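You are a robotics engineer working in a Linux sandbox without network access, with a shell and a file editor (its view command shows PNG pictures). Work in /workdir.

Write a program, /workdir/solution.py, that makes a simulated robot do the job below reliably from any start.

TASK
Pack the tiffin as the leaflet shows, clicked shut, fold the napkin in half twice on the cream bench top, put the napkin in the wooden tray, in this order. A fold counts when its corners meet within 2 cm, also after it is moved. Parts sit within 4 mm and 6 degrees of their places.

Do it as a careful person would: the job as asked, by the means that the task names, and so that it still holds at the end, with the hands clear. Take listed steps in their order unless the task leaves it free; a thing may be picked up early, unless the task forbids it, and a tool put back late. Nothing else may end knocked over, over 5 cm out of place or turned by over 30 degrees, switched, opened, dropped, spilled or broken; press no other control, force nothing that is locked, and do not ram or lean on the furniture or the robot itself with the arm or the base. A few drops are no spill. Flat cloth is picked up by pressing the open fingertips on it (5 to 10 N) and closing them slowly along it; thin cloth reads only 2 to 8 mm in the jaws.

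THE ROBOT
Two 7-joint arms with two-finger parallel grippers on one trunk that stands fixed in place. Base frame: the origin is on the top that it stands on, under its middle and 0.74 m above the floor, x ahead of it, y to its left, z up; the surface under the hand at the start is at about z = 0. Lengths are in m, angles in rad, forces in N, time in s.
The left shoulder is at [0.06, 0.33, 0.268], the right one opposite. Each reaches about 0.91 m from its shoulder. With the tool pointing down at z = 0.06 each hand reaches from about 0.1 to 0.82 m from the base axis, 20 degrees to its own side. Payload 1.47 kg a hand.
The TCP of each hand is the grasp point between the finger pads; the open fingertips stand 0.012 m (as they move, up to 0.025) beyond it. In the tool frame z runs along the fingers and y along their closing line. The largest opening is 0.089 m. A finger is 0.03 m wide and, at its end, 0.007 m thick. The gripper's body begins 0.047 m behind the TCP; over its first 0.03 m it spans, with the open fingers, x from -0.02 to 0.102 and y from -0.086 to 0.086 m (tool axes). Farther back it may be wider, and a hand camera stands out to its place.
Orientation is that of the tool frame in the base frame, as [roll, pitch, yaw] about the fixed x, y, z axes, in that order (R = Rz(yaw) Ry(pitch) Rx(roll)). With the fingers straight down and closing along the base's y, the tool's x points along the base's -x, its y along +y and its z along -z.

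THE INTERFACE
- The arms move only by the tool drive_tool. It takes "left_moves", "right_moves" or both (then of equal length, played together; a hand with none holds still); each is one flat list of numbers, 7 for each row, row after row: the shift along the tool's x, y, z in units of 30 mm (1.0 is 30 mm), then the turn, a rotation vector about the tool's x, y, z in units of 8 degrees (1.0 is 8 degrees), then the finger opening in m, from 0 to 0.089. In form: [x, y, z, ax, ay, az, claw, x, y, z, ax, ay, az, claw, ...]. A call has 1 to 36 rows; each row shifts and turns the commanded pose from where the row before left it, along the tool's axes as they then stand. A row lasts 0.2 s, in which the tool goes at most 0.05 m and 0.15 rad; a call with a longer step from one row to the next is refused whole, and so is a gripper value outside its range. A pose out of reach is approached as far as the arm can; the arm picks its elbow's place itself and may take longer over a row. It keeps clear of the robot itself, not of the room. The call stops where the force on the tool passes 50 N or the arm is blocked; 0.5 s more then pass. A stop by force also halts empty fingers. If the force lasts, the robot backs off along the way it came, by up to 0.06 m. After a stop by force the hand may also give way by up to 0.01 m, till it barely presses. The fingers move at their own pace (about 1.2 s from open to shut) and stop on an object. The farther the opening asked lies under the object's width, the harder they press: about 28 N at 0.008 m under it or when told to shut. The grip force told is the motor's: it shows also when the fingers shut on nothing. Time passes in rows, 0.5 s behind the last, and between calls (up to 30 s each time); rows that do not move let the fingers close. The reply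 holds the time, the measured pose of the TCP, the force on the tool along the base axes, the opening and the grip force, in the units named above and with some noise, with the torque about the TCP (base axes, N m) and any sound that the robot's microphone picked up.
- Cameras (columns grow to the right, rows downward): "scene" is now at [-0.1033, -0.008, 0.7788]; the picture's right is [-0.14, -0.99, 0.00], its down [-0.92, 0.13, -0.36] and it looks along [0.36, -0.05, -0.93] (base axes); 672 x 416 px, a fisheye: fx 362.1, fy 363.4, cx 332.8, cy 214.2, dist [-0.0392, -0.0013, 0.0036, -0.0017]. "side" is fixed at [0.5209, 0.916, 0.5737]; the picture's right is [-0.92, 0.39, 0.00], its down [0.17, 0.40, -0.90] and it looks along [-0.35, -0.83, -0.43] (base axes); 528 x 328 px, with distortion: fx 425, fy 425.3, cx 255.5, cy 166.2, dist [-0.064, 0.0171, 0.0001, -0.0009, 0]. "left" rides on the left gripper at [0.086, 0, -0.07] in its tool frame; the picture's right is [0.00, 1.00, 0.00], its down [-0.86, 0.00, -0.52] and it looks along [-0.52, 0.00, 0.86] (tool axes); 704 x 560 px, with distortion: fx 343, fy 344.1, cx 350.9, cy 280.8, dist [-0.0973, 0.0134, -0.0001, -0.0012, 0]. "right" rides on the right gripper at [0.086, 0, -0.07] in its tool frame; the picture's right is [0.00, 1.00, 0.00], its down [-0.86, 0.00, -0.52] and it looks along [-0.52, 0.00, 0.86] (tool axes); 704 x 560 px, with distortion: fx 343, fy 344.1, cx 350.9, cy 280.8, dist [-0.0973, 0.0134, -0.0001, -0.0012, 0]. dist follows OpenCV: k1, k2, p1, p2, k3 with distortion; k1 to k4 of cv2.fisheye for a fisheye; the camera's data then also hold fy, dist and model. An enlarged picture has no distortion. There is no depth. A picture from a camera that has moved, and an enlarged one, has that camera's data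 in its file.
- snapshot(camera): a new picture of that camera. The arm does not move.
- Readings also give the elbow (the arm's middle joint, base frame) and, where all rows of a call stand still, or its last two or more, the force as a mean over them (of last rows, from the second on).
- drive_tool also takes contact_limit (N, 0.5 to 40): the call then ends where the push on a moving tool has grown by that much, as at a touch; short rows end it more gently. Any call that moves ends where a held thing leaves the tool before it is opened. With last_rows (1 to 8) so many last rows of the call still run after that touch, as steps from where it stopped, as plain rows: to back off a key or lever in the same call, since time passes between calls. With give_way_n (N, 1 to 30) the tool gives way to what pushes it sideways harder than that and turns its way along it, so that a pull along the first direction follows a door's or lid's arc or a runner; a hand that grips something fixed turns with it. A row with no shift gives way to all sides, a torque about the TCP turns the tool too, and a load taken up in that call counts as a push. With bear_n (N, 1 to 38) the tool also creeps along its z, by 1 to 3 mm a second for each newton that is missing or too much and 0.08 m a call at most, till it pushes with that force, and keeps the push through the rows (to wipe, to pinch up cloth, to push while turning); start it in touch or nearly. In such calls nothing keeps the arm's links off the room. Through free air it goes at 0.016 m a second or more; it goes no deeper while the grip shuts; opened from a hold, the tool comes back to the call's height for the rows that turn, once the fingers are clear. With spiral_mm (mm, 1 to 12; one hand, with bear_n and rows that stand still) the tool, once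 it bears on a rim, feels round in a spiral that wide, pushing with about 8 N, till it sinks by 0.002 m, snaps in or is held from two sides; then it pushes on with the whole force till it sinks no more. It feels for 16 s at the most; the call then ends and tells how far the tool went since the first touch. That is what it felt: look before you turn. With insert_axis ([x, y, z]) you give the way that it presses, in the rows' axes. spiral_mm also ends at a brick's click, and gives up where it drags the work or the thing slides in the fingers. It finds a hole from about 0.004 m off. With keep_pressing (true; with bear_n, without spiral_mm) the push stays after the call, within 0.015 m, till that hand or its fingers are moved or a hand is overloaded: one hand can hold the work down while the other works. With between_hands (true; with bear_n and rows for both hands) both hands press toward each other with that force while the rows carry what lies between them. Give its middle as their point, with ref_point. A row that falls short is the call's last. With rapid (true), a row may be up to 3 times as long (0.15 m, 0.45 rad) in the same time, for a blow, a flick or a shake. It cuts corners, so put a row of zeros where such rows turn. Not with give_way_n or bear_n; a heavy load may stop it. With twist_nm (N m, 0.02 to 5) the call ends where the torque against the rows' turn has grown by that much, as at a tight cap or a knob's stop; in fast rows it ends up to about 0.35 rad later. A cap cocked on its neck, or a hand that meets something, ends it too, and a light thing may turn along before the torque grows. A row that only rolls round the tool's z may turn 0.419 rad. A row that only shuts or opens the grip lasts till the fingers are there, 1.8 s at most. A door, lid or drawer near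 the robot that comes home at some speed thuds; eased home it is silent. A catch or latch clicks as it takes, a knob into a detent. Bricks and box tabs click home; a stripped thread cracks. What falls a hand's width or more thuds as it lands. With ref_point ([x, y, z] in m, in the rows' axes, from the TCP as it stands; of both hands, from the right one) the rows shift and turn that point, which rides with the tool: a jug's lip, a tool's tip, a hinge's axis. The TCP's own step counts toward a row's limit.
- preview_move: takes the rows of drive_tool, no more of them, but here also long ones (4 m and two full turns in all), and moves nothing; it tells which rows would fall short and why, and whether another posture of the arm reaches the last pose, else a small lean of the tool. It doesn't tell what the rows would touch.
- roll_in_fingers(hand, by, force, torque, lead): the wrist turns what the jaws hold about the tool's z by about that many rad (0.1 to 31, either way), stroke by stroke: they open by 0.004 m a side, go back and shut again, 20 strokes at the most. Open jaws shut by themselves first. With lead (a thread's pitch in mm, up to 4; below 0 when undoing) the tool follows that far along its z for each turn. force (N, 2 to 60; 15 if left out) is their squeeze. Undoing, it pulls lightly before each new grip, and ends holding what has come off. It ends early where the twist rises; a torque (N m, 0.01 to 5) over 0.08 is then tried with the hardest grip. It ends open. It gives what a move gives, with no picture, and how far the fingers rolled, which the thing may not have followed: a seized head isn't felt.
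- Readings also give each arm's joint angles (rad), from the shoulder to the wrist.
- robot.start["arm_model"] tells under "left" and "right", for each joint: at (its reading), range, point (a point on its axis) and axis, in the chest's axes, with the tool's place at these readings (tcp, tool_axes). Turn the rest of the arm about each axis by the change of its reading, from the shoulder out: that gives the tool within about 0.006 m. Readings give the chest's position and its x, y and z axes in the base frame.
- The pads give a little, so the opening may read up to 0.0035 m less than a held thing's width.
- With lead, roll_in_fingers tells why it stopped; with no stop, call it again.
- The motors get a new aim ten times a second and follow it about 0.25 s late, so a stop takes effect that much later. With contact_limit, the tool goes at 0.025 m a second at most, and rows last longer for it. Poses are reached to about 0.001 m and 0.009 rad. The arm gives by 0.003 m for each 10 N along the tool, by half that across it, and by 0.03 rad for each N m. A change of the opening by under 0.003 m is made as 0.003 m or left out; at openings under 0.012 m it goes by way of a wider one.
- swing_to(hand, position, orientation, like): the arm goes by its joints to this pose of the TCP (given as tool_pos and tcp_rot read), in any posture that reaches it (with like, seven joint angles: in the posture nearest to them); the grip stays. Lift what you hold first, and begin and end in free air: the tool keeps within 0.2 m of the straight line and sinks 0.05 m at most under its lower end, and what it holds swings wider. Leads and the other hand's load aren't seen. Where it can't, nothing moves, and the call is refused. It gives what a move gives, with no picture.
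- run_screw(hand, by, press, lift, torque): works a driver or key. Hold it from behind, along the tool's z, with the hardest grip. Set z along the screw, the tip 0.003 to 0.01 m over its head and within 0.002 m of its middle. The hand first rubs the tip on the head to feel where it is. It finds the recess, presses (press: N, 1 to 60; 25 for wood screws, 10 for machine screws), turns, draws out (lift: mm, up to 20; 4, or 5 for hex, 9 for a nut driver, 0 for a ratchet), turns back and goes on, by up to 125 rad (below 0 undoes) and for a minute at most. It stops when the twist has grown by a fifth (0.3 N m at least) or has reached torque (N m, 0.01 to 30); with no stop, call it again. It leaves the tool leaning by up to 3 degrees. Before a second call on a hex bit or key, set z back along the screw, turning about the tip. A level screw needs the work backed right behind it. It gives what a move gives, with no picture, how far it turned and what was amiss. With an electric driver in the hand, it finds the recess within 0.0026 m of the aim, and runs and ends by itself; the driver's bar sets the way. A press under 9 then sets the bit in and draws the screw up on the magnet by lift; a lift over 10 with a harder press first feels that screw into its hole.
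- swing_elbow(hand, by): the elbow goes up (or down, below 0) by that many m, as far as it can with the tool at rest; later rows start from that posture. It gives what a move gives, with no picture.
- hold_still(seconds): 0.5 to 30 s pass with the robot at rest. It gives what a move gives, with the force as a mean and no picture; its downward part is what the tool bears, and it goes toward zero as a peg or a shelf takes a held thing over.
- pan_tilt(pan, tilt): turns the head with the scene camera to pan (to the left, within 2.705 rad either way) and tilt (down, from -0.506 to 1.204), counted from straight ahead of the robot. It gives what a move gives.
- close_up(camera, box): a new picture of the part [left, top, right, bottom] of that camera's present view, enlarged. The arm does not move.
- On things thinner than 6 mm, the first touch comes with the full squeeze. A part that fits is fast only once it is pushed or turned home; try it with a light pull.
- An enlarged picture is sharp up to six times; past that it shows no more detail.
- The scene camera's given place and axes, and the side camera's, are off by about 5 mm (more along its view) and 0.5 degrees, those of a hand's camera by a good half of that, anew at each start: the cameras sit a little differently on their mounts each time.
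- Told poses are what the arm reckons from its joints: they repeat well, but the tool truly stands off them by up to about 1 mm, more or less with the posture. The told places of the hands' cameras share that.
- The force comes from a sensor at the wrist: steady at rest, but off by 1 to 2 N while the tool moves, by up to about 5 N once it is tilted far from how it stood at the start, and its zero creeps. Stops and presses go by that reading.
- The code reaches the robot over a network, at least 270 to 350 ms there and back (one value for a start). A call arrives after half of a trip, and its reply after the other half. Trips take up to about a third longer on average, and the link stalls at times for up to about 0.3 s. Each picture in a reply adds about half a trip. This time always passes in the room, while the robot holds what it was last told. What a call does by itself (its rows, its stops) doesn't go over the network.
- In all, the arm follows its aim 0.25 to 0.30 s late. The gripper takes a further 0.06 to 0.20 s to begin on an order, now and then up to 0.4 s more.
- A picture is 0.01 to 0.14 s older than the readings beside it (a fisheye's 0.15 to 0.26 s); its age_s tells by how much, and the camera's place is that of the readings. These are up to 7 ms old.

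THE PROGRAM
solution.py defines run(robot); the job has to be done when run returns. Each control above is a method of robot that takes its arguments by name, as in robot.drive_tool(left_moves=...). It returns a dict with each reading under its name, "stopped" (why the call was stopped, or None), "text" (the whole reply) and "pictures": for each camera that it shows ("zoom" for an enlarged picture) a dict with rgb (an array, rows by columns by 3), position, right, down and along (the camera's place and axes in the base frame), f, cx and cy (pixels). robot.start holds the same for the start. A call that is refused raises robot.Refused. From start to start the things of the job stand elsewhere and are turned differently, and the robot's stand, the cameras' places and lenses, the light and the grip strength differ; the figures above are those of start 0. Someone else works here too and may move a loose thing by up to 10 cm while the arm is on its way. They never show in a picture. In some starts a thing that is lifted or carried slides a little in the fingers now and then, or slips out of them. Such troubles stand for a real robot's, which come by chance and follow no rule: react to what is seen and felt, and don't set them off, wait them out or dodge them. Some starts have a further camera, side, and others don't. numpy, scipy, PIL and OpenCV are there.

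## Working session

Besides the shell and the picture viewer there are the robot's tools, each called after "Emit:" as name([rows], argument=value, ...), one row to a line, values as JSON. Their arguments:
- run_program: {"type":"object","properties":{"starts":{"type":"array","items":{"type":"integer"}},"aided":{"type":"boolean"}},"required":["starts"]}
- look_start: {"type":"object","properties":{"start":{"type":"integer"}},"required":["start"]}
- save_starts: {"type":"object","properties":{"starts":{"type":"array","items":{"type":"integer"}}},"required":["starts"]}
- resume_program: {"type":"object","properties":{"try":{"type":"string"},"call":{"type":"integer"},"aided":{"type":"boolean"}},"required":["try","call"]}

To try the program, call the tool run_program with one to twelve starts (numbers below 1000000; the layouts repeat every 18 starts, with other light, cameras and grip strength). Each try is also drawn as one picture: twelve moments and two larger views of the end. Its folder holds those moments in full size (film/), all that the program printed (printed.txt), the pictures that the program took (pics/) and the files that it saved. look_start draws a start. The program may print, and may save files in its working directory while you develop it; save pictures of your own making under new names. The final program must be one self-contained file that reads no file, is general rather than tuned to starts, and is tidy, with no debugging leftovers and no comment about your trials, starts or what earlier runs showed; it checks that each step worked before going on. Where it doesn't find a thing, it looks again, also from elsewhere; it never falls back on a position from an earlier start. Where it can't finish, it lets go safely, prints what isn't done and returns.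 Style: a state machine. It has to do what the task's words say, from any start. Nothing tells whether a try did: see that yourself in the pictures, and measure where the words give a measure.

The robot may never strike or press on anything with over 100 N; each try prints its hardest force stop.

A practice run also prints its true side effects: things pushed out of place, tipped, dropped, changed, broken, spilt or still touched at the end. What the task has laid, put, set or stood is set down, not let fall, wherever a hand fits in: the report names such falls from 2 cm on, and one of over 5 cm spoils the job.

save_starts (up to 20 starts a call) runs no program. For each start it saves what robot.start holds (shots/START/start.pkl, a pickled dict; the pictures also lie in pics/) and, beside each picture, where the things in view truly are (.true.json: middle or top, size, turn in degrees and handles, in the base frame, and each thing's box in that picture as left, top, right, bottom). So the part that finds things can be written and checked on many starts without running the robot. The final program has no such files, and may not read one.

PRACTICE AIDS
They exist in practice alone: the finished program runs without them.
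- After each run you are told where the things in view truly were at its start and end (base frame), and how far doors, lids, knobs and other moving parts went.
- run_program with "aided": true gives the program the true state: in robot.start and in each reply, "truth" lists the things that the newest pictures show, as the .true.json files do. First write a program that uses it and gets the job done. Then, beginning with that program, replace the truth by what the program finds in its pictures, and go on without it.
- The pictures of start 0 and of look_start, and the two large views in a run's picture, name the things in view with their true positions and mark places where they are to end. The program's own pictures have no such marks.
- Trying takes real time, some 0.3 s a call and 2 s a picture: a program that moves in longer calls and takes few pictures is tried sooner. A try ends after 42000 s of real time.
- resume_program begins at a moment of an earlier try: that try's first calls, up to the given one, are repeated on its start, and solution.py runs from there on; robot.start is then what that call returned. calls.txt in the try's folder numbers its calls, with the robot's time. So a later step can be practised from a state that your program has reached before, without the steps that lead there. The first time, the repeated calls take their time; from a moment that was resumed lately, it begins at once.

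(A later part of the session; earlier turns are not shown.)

```bash
cd /workdir && cat src/50_scout.py src/42_things.py
```

```text
# ------------------------------------------------- keeping track of things

class Scout:
    """Finds the things, remembers where they are and tells the room about them."""

    def __init__(self, mover, eyes):
        self.mover, self.eyes, self.room = mover, eyes, mover.room
        self.carrier = None
        self.places, self.seated = {}, {}

    def record(self, part, frame):
        self.places[part.name], self.room.tubes[part.name] = frame, part.tubes(frame)

    def forget(self, part):
        self.places.pop(part.name, None)
        self.room.tubes.pop(part.name, None)

    def record_carrier(self, frame):
        own = [(0.008 * Z, 0.058), (SALT_RING + 0.012 * Z, 0.023), (SLOT + SLOT_TOP * Z, 0.012)]
        own += [(post + POST_TOP * Z, POST_RADIUS) for post in POSTS]
        self.carrier, self.room.tubes['carrier'] = frame, [tube(apply(frame, top), radius) for top, radius in own]
        for name, seat in self.seated.items():
            self.room.tubes['carrier'] += NAMED[name].tubes(frame @ seat)

    def stack(self):
        return max((part.seat[2] + part.height for part in PARTS[:3] if part.name in self.seated), default=0.0)

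    def outline(self, eye):
        """The carrier's outline as it is packed by now."""
        shown = [NAMED[name] for name in ('salt lid', 'handle') if name in self.seated]
        return np.vstack([carrier_shape(eye, self.stack(), HANDLE not in shown)]
                         + [part.shape(eye - part.seat) + [*part.seat, 0, 0, 0, 0] for part in shown])

    def survey(self, attempt):
        """Finds the board, the tray, the leaflet and the carrier; each attempt looks from elsewhere."""
        mover, room, aside = self.mover, self.room, 0.06 * attempt * (-1) ** attempt
        if not attempt:
            mover.drive({arm: [raised(arm.aim, 0.1)] for arm in mover.arms})
        mover.rest(mover.right)
        mover.travel(mover.left, shift(abs(aside) * (Z * 0.3 - X)) @ REST['left'])
        mover.call('pan_tilt', pan=2 * aside, tilt=1.1)
        views = [self.eyes.look(camera) for camera in ('scene', 'left', 'right')]
        found = {'board': find_slab(views, board_shape, 'board', BOARD_HALF, BOARD_TOP),
                 'tray': find_slab(views, tray_shape, 'wood', (TRAY_HALF, TRAY_HALF), TRAY_TOP),
                 'leaflet': find_leaflet(views)}
        self.note('survey', [round(float(merit), 2) for _, merit in found.values()])
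        for name, (sighting, merit) in found.items():
            if merit < 0.2:
                raise Setback(f'the {name} is not to be seen')
            fit(views[1:], [sighting], 0.005)
            setattr(room, name, sighting.pose)
        room.front = apply(room.leaflet, LEAFLET_LENGTH * np.sin(LEAFLET_LEAN) * X)[0] + 0.02
        room.right = min(-0.44, room.tray[1, 3] - 0.18)
        self.seek_carrier(views, (0.1, room.tray[1, 3]), (room.leaflet[0, 3], room.board[1, 3]))

    def refit(self, name, shape, views):
        """Sets the place of the board, the tray or the leaflet right. Tells whether the pictures show it."""
        sighting, merit = best_fit(views, [Sighting(shape, getattr(self.room, name))], 0.018, step=0.002)
        self.note('refit', name, mm(place_of(sighting.pose - getattr(self.room, name))), round(float(merit), 2))
        if merit > 0.4:
            setattr(self.room, name, sighting.pose)
        return merit > 0.4

    def seek_carrier(self, views, low, high):
        sighting, merit = find_carrier(views, self.room, self.outline, self.stack(), low, high)
        self.note('carrier', round(float(merit), 2))
        if merit < (0.2 if len(views) > 1 else 0.3):
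            raise Setback('the carrier is not to be seen')
        self.record_carrier(sighting.pose)

    def find_tray(self, arm):
        """Measures the tray anew, and looks for it all around if it has been moved."""
        view = self.eyes.look_at(arm, place_of(self.room.tray), 0.25, 0.4)
        if not self.refit('tray', tray_shape, [view]):
            sighting, merit = find_slab([view], tray_shape, 'wood', (TRAY_HALF, TRAY_HALF), TRAY_TOP)
            if merit < 0.2:
                raise Setback('the tray is not to be seen')
            self.room.tray = sighting.pose

    def covered(self, cloth):
        """The points of the carrier's footprint that lie under the cloth."""
        points = apply(self.carrier, FOOTPRINT)
        return points[cloth.query(points[:, :2])[0] < 0.003]

    def sight_carrier(self):
        return Sighting(self.outline, self.carrier, STANDING)

    def find_carrier_again(self, arm):
        """Looks for the carrier far around its last place, and then closely."""
        middle = place_of(self.carrier)
        for reach, distance in ((0.17, 0.4), (0.03, 0.3)):
            view = self.eyes.look_at(arm, middle + 0.04 * Z, reach + 0.09, distance, yaw=yaw_of(arm.pose) + 0.7)
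            self.seek_carrier([view], middle - reach - 0.07, middle + reach + 0.07)
            middle = place_of(self.carrier)

    def calibrate(self, arm, yaws):
        """Learns how the hand's camera sits on its mount, from pictures of the carrier from several sides."""
        views = [self.eyes.look_at(arm, place_of(self.carrier) + 0.05 * Z, 0.11, distance, lean * DEG, yaw * DEG)
                 for yaw, distance, lean in zip(yaws, (0.26, 0.33, 0.26), (25, 8, 25))]
        alone = [best_fit([view], self.sight_carrier().fan(6), 0.016)[0] for view in views]
        effects = np.vstack([np.c_[np.eye(2), -view.carrier[:2, :2]] for view in views])
        rough = np.linalg.lstsq(effects, np.ravel([one.pose[:2, 3] for one in alone]), rcond=0.05)[0]
        turns = [yaw_of(inverse(self.carrier) @ one.pose) for one in alone]
        sighting, mount = alone[1], self.eyes.mounts[arm.name] + [*rough[2:], 0, 0, 0, 0]
        sighting.pose = upright((*rough[:2], self.carrier[2, 3]), yaw_of(self.carrier) + np.median(turns))
        for reach in (0.006, 0.004, 0.0025):
            mount = fit(views, [sighting], reach, mount)
        self.note('mount', mm(rough[2:]), mm(mount), [round(float(sighting.score([view])), 2) for view in views])
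        if min(sighting.score([view]) for view in views) < 0.4:
            raise Setback('the pictures of the carrier do not agree')
        self.eyes.mounts[arm.name] = mount
        self.record_carrier(sighting.pose)

    def match(self, part, views, frames, reach, spread=None, expected=True):
        """The part's pose near one of these, if the pictures show it there. Glare may hide its colour."""
        def colours(guess):
            return colour_share(views, guess.pose, part.patches)

        guesses = [Sighting(part.shape, frame, spread or (part.spread if frame[2, 2] > 0.999 else part.tilted))
                   for frame in frames]
        sighting, merit = best_fit(views, guesses, reach, colours, max(0.001, reach / 8))
        self.last = sighting and (round(float(merit - colours(sighting)), 2), round(float(colours(sighting)), 2))
        if not sighting:
            return None
        coloured, outlined = colours(sighting), merit - colours(sighting)
        shown = outlined > 0.42 and coloured > (0.15 if expected else 0.55) or expected and outlined > 0.8
        return sighting.pose if shown else None

    def search(self, parts, first=None, turned=0.0):
        """Looks for these loose parts from ever more places, around the given point first."""
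        arm, views = self.mover.left, []
        board, carrier = place_of(self.room.board), place_of(self.carrier)
        first = board - 0.05 * X if first is None else first
        stations = [(first, -70), (first, 20), (first, 90), (carrier, 60),
                    (carrier, -60), (board * [0.5, 1, 1], 0), (carrier * [0.5, 1, 1], 0), (board + 0.12 * Y, -120)]
        for i, (point, yaw) in enumerate(stations):
            self.eyes.aim(arm, point, 0.4, 18 * DEG, yaw * DEG + turned)
            views.append(self.eyes.look(arm.name))
            if i == 2:
                self.refit('board', board_shape, views)
            low, high = np.maximum(point - 0.33, BENCH[0]), np.minimum(point + 0.33, BENCH[1])
            for part in parts if i >= 2 else ():
                if part.name not in self.places:
                    frames = [frame for frame in part.guesses(views[-3:], self.room, low, high)
                              if self.room.free_top(place_of(frame), ['board', 'tray']) > 0.004]
                    frame = self.match(part, views[-3:], frames, 0.01, expected=False)
                    self.note('find', part, frame, self.last)
                    if frame is not None:
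                        self.record(part, frame)
            if all(part.name in self.places for part in parts):
                return
        raise Setback(f'the {next(part.name for part in parts if part.name not in self.places)} is not to be seen')

    def find_spoon(self):
        """Looks for the spoon in the holder, which stands in one of two corners of the board."""
        for aside, side in product((130, 60, 200), (0, np.pi)):
            holder = self.room.board @ turn(Z, side) @ shift(HOLDER)
            frames = [holder @ turn(Z, yaw) for yaw in (0, np.pi)]
            self.room.tubes['spoon'] = SPOON.tubes(holder)
            view = self.eyes.look_at(self.mover.left, apply(holder, 0.06 * Z), 0.07, 0.25, 35 * DEG,
                                     yaw_of(holder) + aside * DEG)
            frame = self.match(SPOON, [view], frames, 0.014)
            self.note('find', SPOON, frame, self.last)
            if frame is not None:
                return self.record(SPOON, frame)
        raise Setback('the spoon is not to be seen')

    def picture_of(self, arm, part, frame):
        balls = moved_balls(frame, part.balls)
        middle = balls[:, :3].mean(0)
        return self.eyes.close_up(arm.name, middle, (norm(balls[:, :3] - middle) + balls[:, 3]).max() + 0.02)

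    def confirm(self, arm, part):
        """Makes sure that the part still stands where it was seen, and measures it anew."""
        old = self.places[part.name]
        frame = self.match(part, [self.picture_of(arm, part, old)], [old], 0.008)
        self.note('confirm', part, frame, self.last)
        if frame is None:
            self.forget(part)
            raise Setback(f'the {part.name} is no longer where it was')
        self.record(part, frame)
        return frame

    def check_carrier(self, arm):
        """Measures the carrier anew. Tells whether it still stands about where it did."""
        view = self.eyes.close_up(arm.name, place_of(self.carrier) + 0.06 * Z, 0.115)
        sighting, merit = best_fit([view], self.sight_carrier().fan(4), 0.006)
        self.note('check', sighting.pose, round(float(merit), 2))
        if merit > 0.35:
            self.record_carrier(sighting.pose)
        return merit > 0.35

    def sight_slot(self, arm):
        """Sets the carrier's place right by a close look at the spoon's slot."""
        view = self.eyes.close_up(arm.name, apply(self.carrier, SLOT + SLOT_TOP * Z), 0.025)
        guess = Sighting(slot_shape, self.carrier, STANDING[:5] + (1e-5,))
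        sighting, merit = best_fit([view], [guess], 0.003, step=0.0005)
        self.note('check', sighting.pose, round(float(merit), 2), np.round(1000 * place_of(sighting.pose - self.carrier), 1))
        if merit > 0.45:
            self.record_carrier(sighting.pose)

    def pickle_astray(self, arm):
        """The pickle lid's pose, and the step from there to the middle of the red tin and the carrier."""
        self.check_carrier(arm)
        parts = NAMED['red tin'], NAMED['pickle lid']
        homes = [self.carrier @ shift(part.seat) for part in parts]
        view = self.picture_of(arm, parts[0], homes[0])
        red, lid = (self.match(part, [view], [home], 0.008) for part, home in zip(parts, homes))
        self.note('confirm', parts[0], red, self.last); self.note('confirm', parts[1], lid, self.last)
        if red is None or lid is None:
            raise Setback('the pickle pot is not to be seen in the red tin')
        return lid, place_of(0.7 * red + 0.3 * homes[0] - lid) * [1, 1, 0]

    def check_seat(self, arm, part, seat, felt):
        """Tells whether the part is seen in this seat, and was felt to go home. If it is only near, that is noted."""
        self.forget(part)
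        if part is SPOON:
            self.eyes.aim(arm, apply(self.carrier, SLOT + 0.06 * Z), 0.27, 35 * DEG, yaw_of(self.carrier))
        if not self.check_carrier(arm):
            self.find_carrier_again(arm)
        home, spread = self.carrier @ seat, STANDING if part is HANDLE else part.loose
        frame = self.match(part, [self.picture_of(arm, part, home)], [home], 0.008, spread)
        self.note('seat', part, frame, self.last, None if frame is None else (mm(place_of(inverse(home) @ frame)), round(np.arccos(min(frame[2, 2], 1)) / DEG)))
        if frame is None:
            return False
        allowed = {'handle': 0.006, 'pickle pot': 0.007}.get(part.name, 0.004)
        if not felt or apart(frame, self.carrier @ shift(part.seat)) > allowed or frame[2, 2] < np.cos(6 * DEG):
            self.seated.pop(part.base if part.is_lid else None, None)
            self.record_carrier(self.carrier)
            self.record(part, frame)
            return False
        self.seated[part.name] = seat if part is HANDLE else inverse(self.carrier) @ frame
        self.record_carrier(self.carrier)
        return True


# ------------------------------------------------------ the tiffin's parts
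# Each has its outline, patches of colour and balls in its own frame, and knows where to guess it in pictures.

@dataclass
class Hold:
    """Ways to hold a part: tool poses in its frame with their merits, and what the jaws read on it."""
    grasps: np.ndarray
    merits: np.ndarray
    width: float
    slack: float = 0.018
    entry: tuple = (0, 0, 0)    # how far from its place on the part the hand comes down


@dataclass(eq=False)
class Part:
    """A round part: its size and colours, where its foot belongs in the carrier, and how it is held."""
    name: str
    radius: float
    height: float
    wall: str
    top: str
    seat: np.ndarray
    tips: np.ndarray    # the middle of the fingertips that hold it
    width: float        # what the jaws read on it
    base: str = None    # the part that it is lined up with, if not the carrier
    spread, tilted = STANDING, (0.005, 0.005, 0.001, 0.06, 0.06, 1e-5)
    loose = (0.003, 0.003, 0.001, 0.03, 0.03, 1e-5)
    symmetry, beside = ROUND, None

    @property
    def is_lid(self):
        return self.name.endswith('lid')

    clicks = is_lid

    @property
    def balls(self):
        size = min(self.height / 2, 0.008)
        around = (self.radius - size) * towards(np.linspace(0, 2 * np.pi, int(3 * self.radius / size)))
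        layers = [around + z * Z for z in np.linspace(size, self.height - size, int(self.height / size / 1.5))]
        core = min(self.height / 2, self.radius)
        return np.vstack([balls_at(np.vstack(layers), size), [0, 0, core, core]])

    def tubes(self, frame):
        hollow = self.radius - 0.003 if self.tips[1] else -1
        return [tube(apply(frame, self.height * Z), self.radius, hollow)]

    def shape(self, eye):
        if self.is_lid:
            return can(eye, self.radius, 0 * Z, self.height, 0.0014)
        if self.name != 'cover':
            return can(eye, self.radius, 0.0016 * Z, self.height - 0.0016)
        return np.vstack([circle(self.radius, 0.006 * Z), can(eye, self.width / 2, 0.02 * Z, 0.006)])

    def patches(self, eye):
        around = towards(heading(eye) + np.linspace(-0.6, 0.6, 7))
        wall = np.vstack([self.radius * around + share * self.height * Z for share in (0.4, 0.65)])
        top = self.height * Z + self.radius * np.vstack([share * around for share in (-0.2, 0.2, 0.6)])
        shows_wall = self.wall and norm(eye[:2]) - self.radius > 0.2 * eye[2]
        return [(top, self.top), (wall, self.wall)][:1 + bool(shows_wall)]

    def guesses(self, views, room, low, high):
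        rim = BOARD_TOP / 2 + (0.006 if self.name == 'cover' else self.height)
        middles = distinct([middle for view in views
                            for middle in find_circles(view, low, high, rim, [self.radius], 7)])
        return [frame for middle in middles for frame in room.stances(middle, self.radius)]

    def hold(self):
        """A tin by its rim, the others across their middle."""
        sides, pitches = ((0, np.pi), (0,)) if self.tips[1] else ((0,), (0, -10, 10, -20))
        yaw, side, pitch = choices(ROUND, sides, np.array(pitches) * DEG)
        grasps = turn(Z, yaw) @ shift(self.tips) @ pointing(side, pitch)
        return Hold(by_tips(grasps, self.width), -0.03 * abs(pitch), self.width)


class Handle:
    """The origin lies in the middle of the bar's underside; x runs along the bar and z into the loop."""
    name, seat, base, is_lid, clicks = 'handle', POST_SHOULDER * Z, None, False, True
    spread = tilted = 0.005, 0.005, 0.002, 0.06, 0.06, 0.05
    loose = 0.003, 0.003, 0.003, 0.08, 0.05, 0.05
    symmetry, beside = np.array([0, np.pi]), None
    bend = towards(np.linspace(0, np.pi / 2, 5))[:, :2] * 0.01 + (LOOP_HALF - 0.01, LOOP_TOP - 0.01)
    half = np.vstack([(LOOP_HALF, 0.018), (LOOP_HALF, 0.022), bend, np.c_[[0.02, 0.014, 0.008, 0.003], [LOOP_TOP] * 4]])
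    loop = np.insert(np.vstack([half, half[::-1] * [-1, 1]]), 1, 0, axis=1)
    balls = np.vstack([balls_at(vector(np.linspace(-0.053, 0.053, 12), 0, BAR_HALF[2]), 0.009),
                       balls_at(loop, LOOP_RADIUS)])

    def tubes(self, frame):
        return [tube(ball[:3] + ball[3] * Z, ball[3], height=0.03)
                for ball in moved_balls(frame, self.balls[[0, 2, 4, 7, 9, 11, 13, 16, 19, 22, 25, 28, 31]])]

    def shape(self, eye):
        return np.vstack([block(eye, BAR_HALF[2] * Z, BAR_HALF), rod(eye, self.loop, LOOP_RADIUS)])

    def patches(self, eye):
        return [(self.balls[:12, :3], 'black'), (self.loop, 'black')]

    def guesses(self, views, room, low, high):
        """Lying or standing, also with one end on the board."""
        def pattern(x, y):
            beyond = np.maximum(abs(x) - BAR_HALF[0], abs(y) - 0.007)
            return np.where(beyond < 0, 1.0, -1.0) * ((beyond < 0) | (beyond > 0.012))

        for view in views:
            for _, bar in find_pattern(*colour_map(view, 'black', low, high, 0.014, 0.002), pattern, 0.085,
                                       np.arange(0, 180, 5) * DEG, 2):
                for frame, posture, aside in product((bar, bar @ turn(Z, np.pi)), (LYING, np.eye(4)), (0, 0.01)):
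                    ends = np.array([room.on_ground(apply(frame, (end * BAR_HALF[0], aside, 0))) for end in (-1, 1)])
                    slope = turn(Y, (ends[0, 2] - ends[1, 2]) / (2 * BAR_HALF[0]))
                    yield upright(ends.mean(0), yaw_of(frame)) @ slope @ posture

    def hold(self):
        """Standing, by the top of its loop, with the fingertips just over the bar."""
        grasps = shift(0.013 * Z) @ pointing(self.symmetry)
        return Hold(by_tips(grasps, 2 * LOOP_RADIUS), np.zeros(2), 2 * LOOP_RADIUS, 0.022)

    def by_end(self):
        """Lying, by one end of its bar."""
        end, side, lean = choices((1, -1), (0, np.pi), np.arange(-45, 46, 15) * DEG)
        tips = vector(end * 0.056, 0.0095 * abs(np.sin(lean)) - 0.0045, BAR_HALF[2])
        grasps = shift(tips) @ turn(X, -np.pi / 2) @ pointing(side, lean)
        return Hold(by_tips(grasps, 2 * BAR_HALF[2]), -0.015 * abs(lean), 2 * BAR_HALF[2], 0.016)

    def by_legs(self):
        """Lying, across both legs of its loop, with the camera on the loop's side."""
        pitch, width = np.array([90, 84]) * DEG, 2 * (LOOP_HALF + LOOP_RADIUS)
        grasps = shift(0.028 * Z) @ pointing(-np.pi / 2, pitch) @ shift(0.004 * Z)
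        return Hold(by_tips(grasps, width), np.array([0, -0.005]), width, OPEN - width, 0.005 * Z)


class Tiffin(Handle):
    """The closed tiffin, known and held by its handle."""
    name = 'carrier'

    def tubes(self, frame):
        return super().tubes(frame) + [tube(place_of(frame), 0.058)]


class Spoon:
    """The origin is the end of the stem; z runs to the bowl and x into its dome."""
    name, seat, base, is_lid, clicks = 'spoon', SLOT + 0.004 * Z, None, False, False
    spread = 0.005, 0.005, 0.0003, 0.01, 0.01, 0.2
    loose = tilted = 0.003, 0.003, 0.001, 0.05, 0.05, 0.05
    symmetry, beside = np.array([np.pi]), vector(-0.04, 0, 0.044)
    balls = np.vstack([balls_at(np.outer(np.arange(0.006, 0.08, 0.01), Z), 0.006), [0, 0, BOWL[2], 0.0135]])

    def tubes(self, frame):
        return [tube(apply(frame, 0.032 * Z), 0.015), tube(apply(frame, BOWL + 0.014 * Z), 0.014)]

    def shape(self, eye):
        rise, angles = np.linspace(0.036, 0.078, 15), np.linspace(0, 2 * np.pi, 33)
        ray = unit((eye - BOWL) / BOWL_SIZE)
        aside = unit(np.cross(ray, Z))
        contour = BOWL_SIZE * (np.outer(np.cos(angles), aside) + np.outer(np.sin(angles), np.cross(ray, aside)))
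        dome = lines(BOWL + contour, np.gradient(contour, axis=0))[contour[:, 0] > 0]
        rim = BOWL_SIZE * vector(0, np.cos(angles), np.sin(angles))
        rim = lines(BOWL + rim, np.gradient(rim, axis=0))[(eye[0] < 0) | (rim @ ray > 0)]
        stem = [lines(vector(-0.0011 * side * np.sign(eye[0] * eye[1]), side * (0.0065 - 0.019 * rise), rise), Z)
                for side in (1, -1)]
        return np.vstack([dome, rim, *stem])

    def patches(self, eye):
        return [(BOWL + 0.004 * np.array([X, X + Y, X - Y, X + Z, X - Z]), 'steel')]

    def hold(self):
        """By the flats of its stem, from the side."""
        yaw, pitch = choices((np.pi / 2, -np.pi / 2), np.array([55, 45, 65]) * DEG)
        grasps = shift(0.057 * Z) @ pointing(yaw, pitch) @ shift(0.009 * Z)
        return Hold(by_tips(grasps, 0), -0.01 * abs(pitch - 55 * DEG), 0.002, 0.016)


def tin(colour, top, level):
    return Part(colour + ' tin', TIN_RADIUS, 0.04, colour, top, (0.005 + level * TIN_PITCH) * Z,
                vector(0, 0.0405, 0.025), 0.006)


HANDLE, TIFFIN, SPOON = Handle(), Tiffin(), Spoon()
PARTS = [tin('yellow', 'yellow', 0), tin('green', 'pale', 1), tin('red', 'pale', 2),
         Part('salt pot', 0.018, 0.036, 'blue', 'pale', SALT_RING + 0.004 * Z, 0.02 * Z, 0.036),
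         Part('pickle pot', 0.018, 0.025, None, 'red', 0.081 * Z, 0.011 * Z, 0.0345, 'red tin'),
         Part('salt lid', 0.021, 0.013, None, 'blue', SALT_RING + 0.031 * Z, 0.003 * Z, 0.0416, 'salt pot'),
         Part('pickle lid', 0.021, 0.013, None, 'orange', 0.097 * Z, 0.003 * Z, 0.0416, 'pickle pot'),
         Part('cover', 0.043, 0.026, None, 'pale', 0.113 * Z, 0.016 * Z, 0.0192), HANDLE, SPOON]
NAMED = {part.name: part for part in PARTS}
```

```bash
cd /workdir && cat src/30_move.py
```

```text
# ------------------------------------------------------------------ moving

OPEN = 0.089
CAMERA = np.array([0.086, 0.0, -0.07])
CAMERA_PITCH = 31 * DEG
GIVE = np.array([0.00015, 0.00015, 0.0003])    # of the arm, for each newton
SPRAWL = 0.00012    # how far each newton of a downward push drives the tool away from the shoulder
STRETCHED = 0.55    # the elbow's angle below which the arm is too straight to move calmly
HEADROOM = 0.87    # for the wrist, in a swing
POSTURES = (0, 0), (1, 0), (-1, 0), (0, 1), (0, -1)
REST = {name: shift((0.42, y, 0.56)) @ pointing(0, 30 * DEG) for name, y in (('left', 0.44), ('right', -0.335))}

# Bodies are filled with balls: rows of x, y, z and radius.
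NOBODY = np.array([[0, 0, 9.0, 0]])
MAST = np.array([[0, 0, 0.03, 0.055], [0, 0, 0.08, 0.04], [0.055, 0, 0.085, 0.03]]
                + [[-0.22 * (z - 0.08), 0, z, 0.025] for z in np.arange(0.12, 0.7, 0.04)])
PALM = np.array([[0, y, -0.071, 0.024] for y in (-0.03, 0, 0.03)]
                + [[0, y, -0.1, 0.03] for y in (-0.023, 0.023)]
                + [[0, y, -0.132, 0.036] for y in (-0.015, 0.015)]
                + [[0.088, 0, -0.073, 0.021], [0.058, 0, -0.1, 0.013], [-0.045, 0, -0.1, 0.018],
                   [-0.045, 0, -0.125, 0.018], [0, 0, -0.17, 0.043], [0, 0, -0.21, 0.046], [0, 0, -0.255, 0.05]])
KNUCKLES = np.array([[0, y, -0.06, 0.016] for y in (-0.072, 0.072)])


def hand_balls(width):
    tip, half = finger_length(width), width / 2
    finger = [[x, half + 0.0035, tip - 0.0035, 0.0035] for x in (-0.006, 0.006)]
    finger += [[x, half + 0.005, tip - back, 0.005] for x in (-0.01, 0, 0.01) for back in (0.014, 0.024)]
    finger += [[x, half + 0.007, tip - 0.038, 0.008] for x in (-0.008, 0.008)]
    finger += [[0, half + 0.012, tip - 0.058, 0.015], [0, 0.8 * half + 0.03, tip - 0.07, 0.014],
               [0, 0.6 * half + 0.046, tip - 0.082, 0.014]]
    return np.vstack([finger, np.array(finger) * [1, -1, 1, 1], PALM])


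def balls_at(centres, radii):
    return np.concatenate([centres, np.broadcast_to(radii, centres.shape[:-1])[..., None]], -1)


def moved_balls(frame, balls):
    return balls_at(apply(frame, balls[:, :3]), balls[:, 3])


def joined(*bodies):
    return np.concatenate(bodies, -2)


def ball_gap(first, second):
    a, b = first[..., :3], second[..., :3]
    squares = norm(a)[..., None] ** 2 + norm(b)[..., None, :] ** 2 - 2 * a @ b.swapaxes(-1, -2)
    return (np.sqrt(abs(squares)) - first[..., 3:] - second[..., None, :, 3]).min((-1, -2))


def in_pieces(ways, step, angle):
    """Ways, which are lists of poses, cut alike into short, straight pieces."""
    ways = [np.broadcast_arrays(*way) for way in ways]
    fine = [[way[0]] for way in ways]
    for goals in list(zip(*ways))[1:]:
        starts = [way[-1] for way in fine]
        count = max(max(apart(a, b).max() / step, norm(spin_of(inverse(a) @ b)).max() / angle)
                    for a, b in zip(starts, goals))
        for way, start, goal in zip(fine, starts, goals):
            way += [blend(start, goal, share) for share in np.linspace(0, 1, int(count) + 2)[1:]]
    return fine


def choices(*values):
    """Every combination of the values, as one flat array for each of them."""
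    return [some.ravel() for some in np.meshgrid(*values, indexing='ij')]


def best_of(gaps, merits, complaint):
    """The number of the choice with the most merit among those that have clearance."""
    if not (gaps > 0).any():
        raise Setback(complaint)
    return np.where(gaps > 0, merits, -np.inf).argmax()


def outside(aside, above):
    """The distance from a body's side and top taken together, below 0 inside it."""
    return np.hypot(np.maximum(aside, 0), np.maximum(above, 0)) + np.minimum(np.maximum(aside, above), 0)


def local(frame, points):
    return np.moveaxis(apply(inverse(frame), points), -1, 0)


def as_moves(rows):
    """Each arm's rows of (pose, opening) in the robot's own form."""
    moves = {}
    for arm, some in rows.items():
        goals = np.array([arm.aim] + [goal for goal, _ in some])
        steps = inverse(goals[:-1]) @ goals[1:]
        moves[arm.name + '_moves'] = np.c_[place_of(steps) / 0.03, spin_of(steps) / (8 * DEG),
                                           [opening for _, opening in some]]
    return moves


def tube(top, outer, inner=-1, height=9):
    """An upright tube by the middle of its top, its radii and its height."""
    return *top, outer, inner, top[2] - height


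class Room:
    """What the arms must keep clear of: the bench, upright tubes, the tray, the leaflet and the walls."""

    def __init__(self):
        self.tubes = {'stands': [tube((0, 0, 0.012), 0.056), tube((0.06, 0.33, 0.012), 0.065),
                                 tube((0.06, -0.33, 0.012), 0.065)]}
        self.leaflet = self.tray = self.board = None
        self.front, self.right = 0.62, -0.44

    def gaps(self, points, ignore=()):
        gaps = [self.front - points[..., 0], points[..., 1] - self.right]
        for x, y, top, outer, inner, foot in sum((self.tubes[name] for name in self.tubes if name not in ignore), []):
            away, z = np.hypot(points[..., 0] - x, points[..., 1] - y), points[..., 2]
            gaps.append(outside(np.maximum(away - outer, inner - away), np.maximum(z - top, foot - z)))
        if self.tray is not None and 'tray' not in ignore:
            x, y, z = local(self.tray, points)
            beyond = outside(abs(x) - TRAY_HALF, abs(y) - TRAY_HALF)
            gaps.append(outside(np.maximum(beyond, -beyond - TRAY_WALL), z - TRAY_TOP))
        if self.leaflet is not None:
            x, y, z = local(self.leaflet, points)
            before = z * np.sin(LEAFLET_LEAN) - x * np.cos(LEAFLET_LEAN)
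            gaps.append(np.max([before, abs(y) - LEAFLET_HALF, z - LEAFLET_TOP], axis=0))
        return np.min(gaps, axis=0)

    def gap(self, balls, ignore=()):
        over_bench = np.where(balls[..., 3] < 0.012, 1.0, balls[..., 2] - BOARD_TOP)
        return (np.minimum(self.gaps(balls[..., :3], ignore), over_bench) - balls[..., 3]).min(-1)

    def off_ground(self, balls):
        """Whether all these balls keep out of the bench and the board."""
        x, y, z = local(self.board, balls[..., :3])
        beside = outside(abs(x) - BOARD_HALF[0], abs(y) - BOARD_HALF[1]) > balls[..., 3] + 0.002
        return (z - balls[..., 3] > np.where(beside, -0.002, BOARD_TOP - 0.001)).all(-1)

    def on_ground(self, point):
        """The point set down on the board or on the bench."""
        on_board = self.board is not None and (abs(local(self.board, point)[:2]) < BOARD_HALF).all()
        return vector(point[0], point[1], BOARD_TOP * on_board)

    def stances(self, point, radius):
        """The poses in which a round thing can stand at this point: level, or tilted over the edge of the board."""
        spot = local(self.board, point)[:2]
        off = np.sign(spot) * np.maximum(abs(spot) - BOARD_HALF + 0.005, 0)
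        level = [shift(self.on_ground(point))]
        if not 0 < norm(off) < radius + 0.005:
            return level
        tilt = np.arcsin(BOARD_TOP / (radius + max(norm(off) - 0.005, 0)))
        return level + [upright((*point[:2], radius * np.sin(tilt)), yaw_of(self.board) + heading(off)) @ turn(Y, tilt)]

    def free_top(self, points, ignore=()):
        """How far points on the bench lie from everything that stands on it."""
        gaps = [self.gaps(points * [1, 1, 0], ignore)]
        for name, frame, half in (('tray', self.tray, (TRAY_HALF, TRAY_HALF)), ('board', self.board, BOARD_HALF)):
            if frame is not None and name not in ignore:
                x, y, _ = local(frame, points)
                gaps.append(outside(abs(x) - half[0], abs(y) - half[1]))
        return np.min(gaps, axis=0)


class Arm:
    """One arm: its kinematics, its newest readings and the pose that it was last told."""

    def __init__(self, name, start):
        model, chest = start['arm_model'][name], np.array(start['chest position'])
        self.name = name
        self.at, self.limits = np.array(model['at']), np.array(model['range']) + [0.1, -0.1]
        self.pivots, self.axes = np.array(model['point']) + chest, unit(np.array(model['axis']))
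        self.tool = pose(model['tcp'] + chest, Rotation.from_matrix(np.array(model['tool_axes']).T).as_matrix())
        self.shoulder, self.sense = self.pivots[0], np.sign(self.axes[0, 2])
        self.read(start)
        self.aim, self.opening = self.pose, min(self.width, OPEN)
        self.load = np.zeros((0, 4))

    def read(self, reply):
        value = {key[len(self.name) + 1:]: reply[key] for key in reply if key.startswith(self.name + '_')}
        self.pose = pose(value['tool_pos'], Rotation.from_euler('xyz', value['tcp_rot']).as_matrix())
        self.joints, self.force = np.array(value['joint angles']), np.array(value['force'])
        self.width = value['grip_width']

    def chain(self, joints):
        """The tool pose, and a point and the direction of each joint's axis."""
        turns = turn(self.axes, joints - self.at)
        turns[..., :3, 3] = self.pivots - np.einsum('...ij,...j', turns[..., :3, :3], self.pivots)
        for i in range(1, 7):
            turns[..., i, :, :] = turns[..., i - 1, :, :] @ turns[..., i, :, :]
        pivots, axes = (np.einsum('...ij,...j', turns[..., :3, :3], some) for some in (self.pivots, self.axes))
        return turns[..., 6, :, :] @ self.tool, pivots + place_of(turns), axes

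    def solve(self, goals, seeds):
        """Joint angles near the seeds for a row of goals, and which of them reach their goal."""
        joints, missed, busy = seeds.copy(), np.ones(len(seeds)), np.arange(len(seeds))
        for _ in range(30):
            tool, pivots, axes = self.chain(joints[busy])
            error = np.c_[place_of(goals[busy]) - place_of(tool), 0.3 * spin_of(goals[busy] @ inverse(tool))]
            effects = np.concatenate([np.cross(axes, place_of(tool)[:, None] - pivots), 0.3 * axes], -1)
            weights = np.linalg.solve(effects.swapaxes(1, 2) @ effects + 1e-4 * np.eye(6), error[..., None])
            step = (effects @ weights)[..., 0]
            size, missed[busy] = abs(step).max(1), norm(error)
            joints[busy] = np.clip(joints[busy] + step / np.maximum(1, 2 * size[:, None]), *self.limits.T)
            busy = busy[size > 0.004]
            if not len(busy):
                break
        return joints, missed < 0.002

    def seeds(self, goals, swing=0, twist=0):
        """Rough joint angles for a row of goals, with the elbow swung aside or the wrist twisted over."""
        wrists = apply(goals, -0.2 * Z) - self.shoulder
        near = (norm(wrists[:, :2]) < 0.27)[:, None]
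        if twist:
            seeds = np.where(near, [0, 0, 0, 2.6, 2.6 * twist, -0.5, 0], [0, 0.3, 0, 2.0, 2.8 * twist, -1.1, 0])
        else:
            seeds = np.where(near, [0, -0.5, 0.9 * swing, 2.6, 0, 1.1, 0], [0, 0, 0.6 * swing, 2.0, 0, 1.1, 0])
        seeds[:, 0] = self.sense * heading(wrists) - seeds[:, 2]
        seeds[:, 6] = np.clip(self.sense * yaw_of(inverse(self.chain(seeds)[0]) @ goals), -2.8, 2.8)
        return seeds

    def leeway(self, joints):
        """How far the arm is from a joint's limit and from being stretched straight, as a clearance."""
        spare = np.minimum(joints - self.limits[:, 0], self.limits[:, 1] - joints).min(-1)
        return 0.003 + 0.1 * np.minimum(spare, 0.5 * np.maximum(joints[..., 3] - STRETCHED, 0))

    def balls(self, joints, width):
        """Balls for the column, the upper arm, the forearm, the open knuckles, and the hand with its load."""
        tool, pivots, axes = self.chain(joints)
        (shoulder, bend, elbow, wrist), axes = np.moveaxis(pivots, -2, 0)[1:5], np.moveaxis(axes, -2, 0)
        forward, inward = axes[4] * np.sign((axes[4] * (wrist - elbow)).sum(-1, keepdims=True)), self.sense * axes[1]
        column = [shoulder * [1, 1, 0] + z * Z for z in (0.03, 0.08, 0.13, 0.18, 0.23)]
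        column += [shoulder + side * inward for side in (-0.04, 0, 0.05, 0.095)]
        upper = [shoulder + share * (bend - shoulder) + side * inward
                 for share, side in ((0.2, 0.095), (0.4, 0.07), (0.5, 0), (0.7, 0), (0.9, 0))]
        upper += [elbow + side * axes[3] for side in (-0.035, 0.035)]
        fore = [wrist - back * forward for back in (0.14, 0.2, 0.26)]
        fore += [wrist - back * forward + side * axes[5] for back in (0, 0.07) for side in (-0.035, 0.035)]
        return (balls_at(np.stack(column, -2), 0.051), balls_at(np.stack(upper, -2), [0.052] * 5 + [0.06] * 2),
                balls_at(np.stack(fore, -2), 0.05), moved_balls(tool, KNUCKLES),
                moved_balls(tool, np.vstack([hand_balls(width), self.load])))

    def body(self, joints=None, width=None):
        return joined(*(self.balls(self.joints, self.width) if joints is None else self.balls(joints, width)))


class Mover:
    """Plans and makes the moves of both arms."""

    def __init__(self, robot):
        self.robot = robot
        self.arms = self.left, self.right = Arm('left', robot.start), Arm('right', robot.start)
        self.room = Room()
        self.resting = {arm: self.plan(arm, [REST[arm.name]], OPEN, partner=NOBODY)[1][0] for arm in self.arms}
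        self.room.right = min(self.room.right, self.right.body()[:, 1].min() - 0.08)
        self.heard = ''

    def call(self, control, **arguments):
        try:
            reply = getattr(self.robot, control)(**arguments)
        except self.robot.Refused as refusal:
            raise Setback(f'{control} was refused: {refusal}') from None
        for arm in self.arms:
            if arm.name + '_tool_pos' in reply:
                arm.read(reply)
        self.heard += ' '.join(line for line in reply['text'].splitlines() if line.startswith('heard'))
        return reply

    def other(self, arm):
        return self.right if arm is self.left else self.left

    def gap(self, arm, joints, width, ignore, partner):
        """The least clearance of the arm in these postures; its hand may come closer than its links."""
        column, upper, fore, knuckles, hand = arm.balls(joints, width)
        links, wide = joined(upper, fore), joined(knuckles, hand)
        return np.min([self.room.gap(hand, ignore), self.room.gap(links) - 0.01,
                       ball_gap(wide, joined(column, upper)) - 0.02, ball_gap(wide, MAST) - 0.012,
                       ball_gap(links, MAST) - 0.015, ball_gap(fore, column) + 0.01,
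                       ball_gap(joined(column, links, wide), partner) - 0.02], axis=0)

    def trace(self, arm, way, width, ignore=(), partner=None, posture=None):
        """Follows a way whose poses are rows of choices. Gives each choice's clearance and joint angles."""
        way = np.array([goals if goals.ndim == 3 else goals[None] for goals in way])
        partner = self.other(arm).body() if partner is None else partner
        partner = np.broadcast_to(partner, way.shape[:2] + partner.shape[-2:])
        best, traces = np.full(way.shape[1], -1.0), np.zeros(way.shape[:2] + (7,))
        cramped = (norm(apply(way, -0.2 * Z)[..., :2] - arm.shoulder[:2]) < 0.25).any(0)
        for swing, twist in POSTURES[:5 if posture is None else 1]:
            gaps, joints = np.where((best < 0.015) & (cramped | (not twist)), 1.0, -1.0), np.zeros_like(traces)
            joints[-1] = arm.seeds(way[0], swing, twist) if posture is None else posture
            for i, goals in enumerate(way):
                live = gaps > np.maximum(best, 0)
                if not live.any():
                    break
                joints[i, live], reached = arm.solve(goals[live], joints[i - 1, live])
                found = np.where(reached, self.gap(arm, joints[i, live], width, ignore, partner[i, live]), -1)
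                gaps[live] = np.min([gaps[live], found, arm.leeway(joints[i, live])], axis=0)
            better = gaps > np.where(best > 0, best + 0.003 + 0.005 * abs(twist), 0)
            best[better], traces[:, better] = gaps[better], joints[:, better]
        return best, traces

    def plan(self, arm, way, width, ignore=(), partner=None, posture=None):
        """For each choice of way: its clearance, below 0 where there is none, and the posture to begin in."""
        gaps, traces = self.trace(arm, in_pieces([way], 0.08, 0.5)[0], width, ignore, partner, posture)
        return gaps, traces[0]

    def plan_both(self, ways, width, ignore=()):
        """The same for both arms moving side by side."""
        left_way, right_way = map(np.array, in_pieces(ways, 0.1, 0.6))
        gaps, left = self.trace(self.left, left_way, width, ignore, NOBODY)
        live, right = gaps > 0, np.zeros_like(left)
        both, right[:, live] = self.trace(self.right, right_way[:, live], width, ignore,
                                          self.left.body(left[:, live], width))
        gaps[live] = np.minimum(gaps[live], both)
        return gaps, np.stack([left[0], right[0]], 1)

    def choose(self, way, width, merits, ignore=(), clearance=0.0, favour=0.05):
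        """The arm that can go this way while the other rests, its best choice and the posture to begin in."""
        plans = [self.plan(arm, way, width, ignore, other.body(self.resting[other], OPEN))
                 for arm, other in zip(self.arms, self.arms[::-1])]
        gaps, postures = map(np.array, zip(*plans))
        if not (gaps > clearance).any():
            return None
        merits = merits + np.minimum(gaps - clearance, 0.015) - 0.003 * abs(postures[..., 4]) + [[favour], [0]]
        which, best = divmod(np.where(gaps > clearance, merits, -np.inf).argmax(), gaps.shape[1])
        return self.arms[which], best, postures[which, best]

    def rows(self, rows, **options):
        """Plays rows of (pose, opening) for one arm or both. Tells whether a touch ended them."""
        moves = as_moves(rows)
        stopped = None
        for first in range(0, len(next(iter(moves.values()))), 36):
            part = {key: some[first:first + 36].ravel().tolist() for key, some in moves.items()}
            stopped = self.call('drive_tool', **part, **options)['stopped']
            for arm, some in rows.items():
                arm.aim, arm.opening = some[:first + 36][-1]
            if stopped:
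                break
        missed = any(apart(arm.pose, arm.aim) > 0.014 + 0.0005 * norm(arm.force) for arm in rows)
        for arm in rows:
            if stopped or 'bear_n' in options or apart(arm.pose, arm.aim) > 0.003 + 0.001 * norm(arm.force):
                arm.aim = shift(-0.0003 * arm.force) @ arm.pose
        return self.judge(stopped, missed and 'bear_n' not in options, options)

    @staticmethod
    def judge(stopped, missed, options=()):
        if stopped and 'left the tool' in stopped:
            raise Slipped('it slipped out of the fingers')
        if stopped and ('spiral_mm' in options or 'contact_limit' in options and 'force' in stopped):
            return True
        if stopped or missed:
            raise FellShort(f'a move fell short ({stopped or "out of reach"})')
        return False

    def drive(self, ways, step=0.035, **options):
        """Moves one arm or both in straight lines through their goals, side by side."""
        fine = in_pieces([[arm.aim, *way] for arm, way in ways.items()], step, 0.12)
        return self.rows({arm: [(goal, arm.opening) for goal in way[1:]] for arm, way in zip(ways, fine)}, **options)

    def go(self, arm, *goals, **options):
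        return self.drive({arm: goals}, **options)

    def lift(self, arm, height, **options):
        return self.go(arm, raised(arm.aim, height), **options)

    def feel(self, arm, goal, force=4, step=0.002):
        """Creeps to the goal. Tells whether the hand touched something on the way."""
        return self.go(arm, goal, step=step, contact_limit=force)

    def push(self, arm):
        """Pushes straight down, ever harder till something clicks, and eases off. Tells whether it clicked."""
        self.heard, start = '', arm.pose
        inward = unit((arm.shoulder - place_of(start)) * [1, 1, 0])
        for wanted in (6, 13, 20, 27, 33, 38, 42, 44, 44):
            more = wanted - arm.force[2]
            astray = (arm.force * GIVE + place_of(start) - place_of(arm.pose)) * [1, 1, 0]
            step = astray + more * (SPRAWL * inward - GIVE * Z)
            self.rows({arm: [(shift(step) @ arm.aim, arm.opening)] * 2})
            self.note('push', wanted, np.round(arm.force, 1), np.round(1000 * (place_of(arm.pose) - place_of(start)), 1), self.heard)
            if self.heard or arm.pose[2, 3] < start[2, 3] - 0.012:
                break
        with suppress(Slipped):
            self.rows({arm: [(blend(arm.aim, start, share), arm.opening) for share in (0.3, 0.6, 1, 1)]})
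        return bool(self.heard)

    def line_up(self, arm, goal):
        """Takes out what the tool still stands aside of the goal."""
        for _ in range(3):
            aside = (place_of(goal) - place_of(arm.pose))[:2]
            if norm(aside) > 0.0006:
                self.rows({arm: [(shift(0.8 * aside) @ arm.aim, arm.opening)] * 3})

    def grip(self, arm, opening):
        if opening != arm.opening:
            self.rows({arm: [(arm.aim, opening)] * 2})

    def swing(self, arm, goal, joints, splits=2):
        """Moves by the joints; if that is refused, in halves or at last by rows. Tells whether it got there."""
        angles = Rotation.from_matrix(goal[:3, :3]).as_euler('xyz')
        try:
            reply = self.call('swing_to', hand=arm.name, position=goal[:3, 3].tolist(),
                              orientation=angles.tolist(), like=joints.tolist())
        except Setback:
            halves = np.linspace(arm.joints, joints, 3)[1:]
            goals = arm.chain(halves[0])[0], goal
            if splits:
                return all(self.swing(arm, *stop, splits - 1) for stop in zip(goals, halves))
            return abs(joints - arm.joints).max() < 0.5 and not self.go(arm, *goals)
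        missed = apart(arm.pose, goal) > 0.01
        arm.aim = arm.pose if missed or reply['stopped'] else goal
        self.judge(reply['stopped'], missed)
        return True

    def swing_stops(self, arm, postures, margin, ignore):
        """Postures that split a swing through these into pieces that keep near their lines; None if not clear."""
        legs = [np.linspace(first, last, int(abs(last - first).max() / 0.07) + 3)
                for first, last in zip(postures, postures[1:])]
        way = np.vstack(legs)
        hand, ramp = arm.balls(way, arm.opening)[-1], 0.002 * np.arange(len(way)) - 0.004
        gaps = np.minimum(self.gap(arm, way, arm.opening, ignore, self.other(arm).body()), hand[..., 2].min(1) - 0.055)
        ends = np.minimum(gaps[[0, -1]], 0)
        tight = (gaps < np.minimum(np.minimum(ends[0] + ramp, ends[1] + ramp[::-1]), margin))[1:-1].any()
        if tight or way[:, 3].min() < STRETCHED or hand[..., 2].max() > HEADROOM:
            return None
        stops = []
        for leg in legs:
            tools = place_of(arm.chain(leg)[0])
            bulge = norm(np.cross(tools - tools[0], unit(tools[-1] - tools[0]))).max()
            sag = min(tools[0, 2], tools[-1, 2]) - tools[:, 2].min()
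            stops += list(np.linspace(leg[0], leg[-1], int(max(bulge / 0.12, sag / 0.03)) + 2)[1:])
        return stops

    def routes(self, arm, goal, joints, ignore):
        """Clear ways to the goal, the plainest first: how far to rise, the postures to swing to, how far to sink."""
        heights, partner = np.array([0, 0.05, 0.1, 0.16, 0.24]), self.other(arm).body()
        ends = []
        for frame, posture in ((arm.pose, arm.joints), (goal, joints)):
            postures, reached = arm.solve(raised(frame, heights), np.tile(posture, (5, 1)))
            clear = reached & (self.gap(arm, postures, arm.opening, ignore, partner) > -0.005) | (heights == 0)
            ends.append(list(zip(heights, postures[np.logical_and.accumulate(clear)])))
        pairs = sorted(product(*ends), key=lambda pair: pair[0][0] + pair[1][0])
        detours = np.random.default_rng(0).normal(size=(40, 7)) * np.linspace(0.15, 0.7, 40)[:, None]
        for margin, asides, some in ((0.02, [None], pairs[:6]), (0.008, [None], pairs), (0.008, detours, pairs[::4]),
                                     (0.002, [None], pairs)):
            for aside, ((rise, first), (drop, last)) in product(asides, some):
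                vias = [] if aside is None else [np.clip((first + last) / 2 + aside, *arm.limits.T)]
                stops = self.swing_stops(arm, [first, *vias, last], margin, ignore)
                if stops:
                    yield rise, stops, drop

    def travel(self, arm, goal, joints=None, ignore=()):
        """Swings to the goal through free air, by another way where one is refused."""
        if joints is None:
            (gap,), (joints,) = self.plan(arm, [goal], arm.opening, ignore)
            if gap <= 0:
                raise Setback('a pose is out of reach')
        for tried in range(6):
            route = next(islice(self.routes(arm, goal, joints, ignore), tried * tried, None), None)
            if route is None:
                break
            rise, postures, drop = route
            goals = [arm.chain(posture)[0] for posture in postures[:-1]] + [raised(goal, drop)]
            with suppress(FellShort):
                if rise:
                    self.lift(arm, rise)
                if all(self.swing(arm, *stop) for stop in zip(goals, postures)):
                    return self.go(arm, goal) if drop else None
        if self.plan(arm, [arm.aim, goal], arm.opening, ignore, posture=arm.joints)[0][0] <= 0:
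            raise Setback('there is no clear way for the arm')
        return self.go(arm, goal)

    def rest(self, arm):
        if apart(arm.pose, REST[arm.name]) > 0.01:
            self.travel(arm, REST[arm.name], self.resting[arm])


def viewing(point, yaw, distance, lean):
    """The tool pose whose camera stands on the yaw side of the point and looks at it, leaning so far."""
    eye = upright(point, yaw) @ shift(vector(distance * np.sin(lean), 0, distance * np.cos(lean)))
    return eye @ pointing(0, CAMERA_PITCH - lean - 13 * DEG) @ shift(-CAMERA)
```

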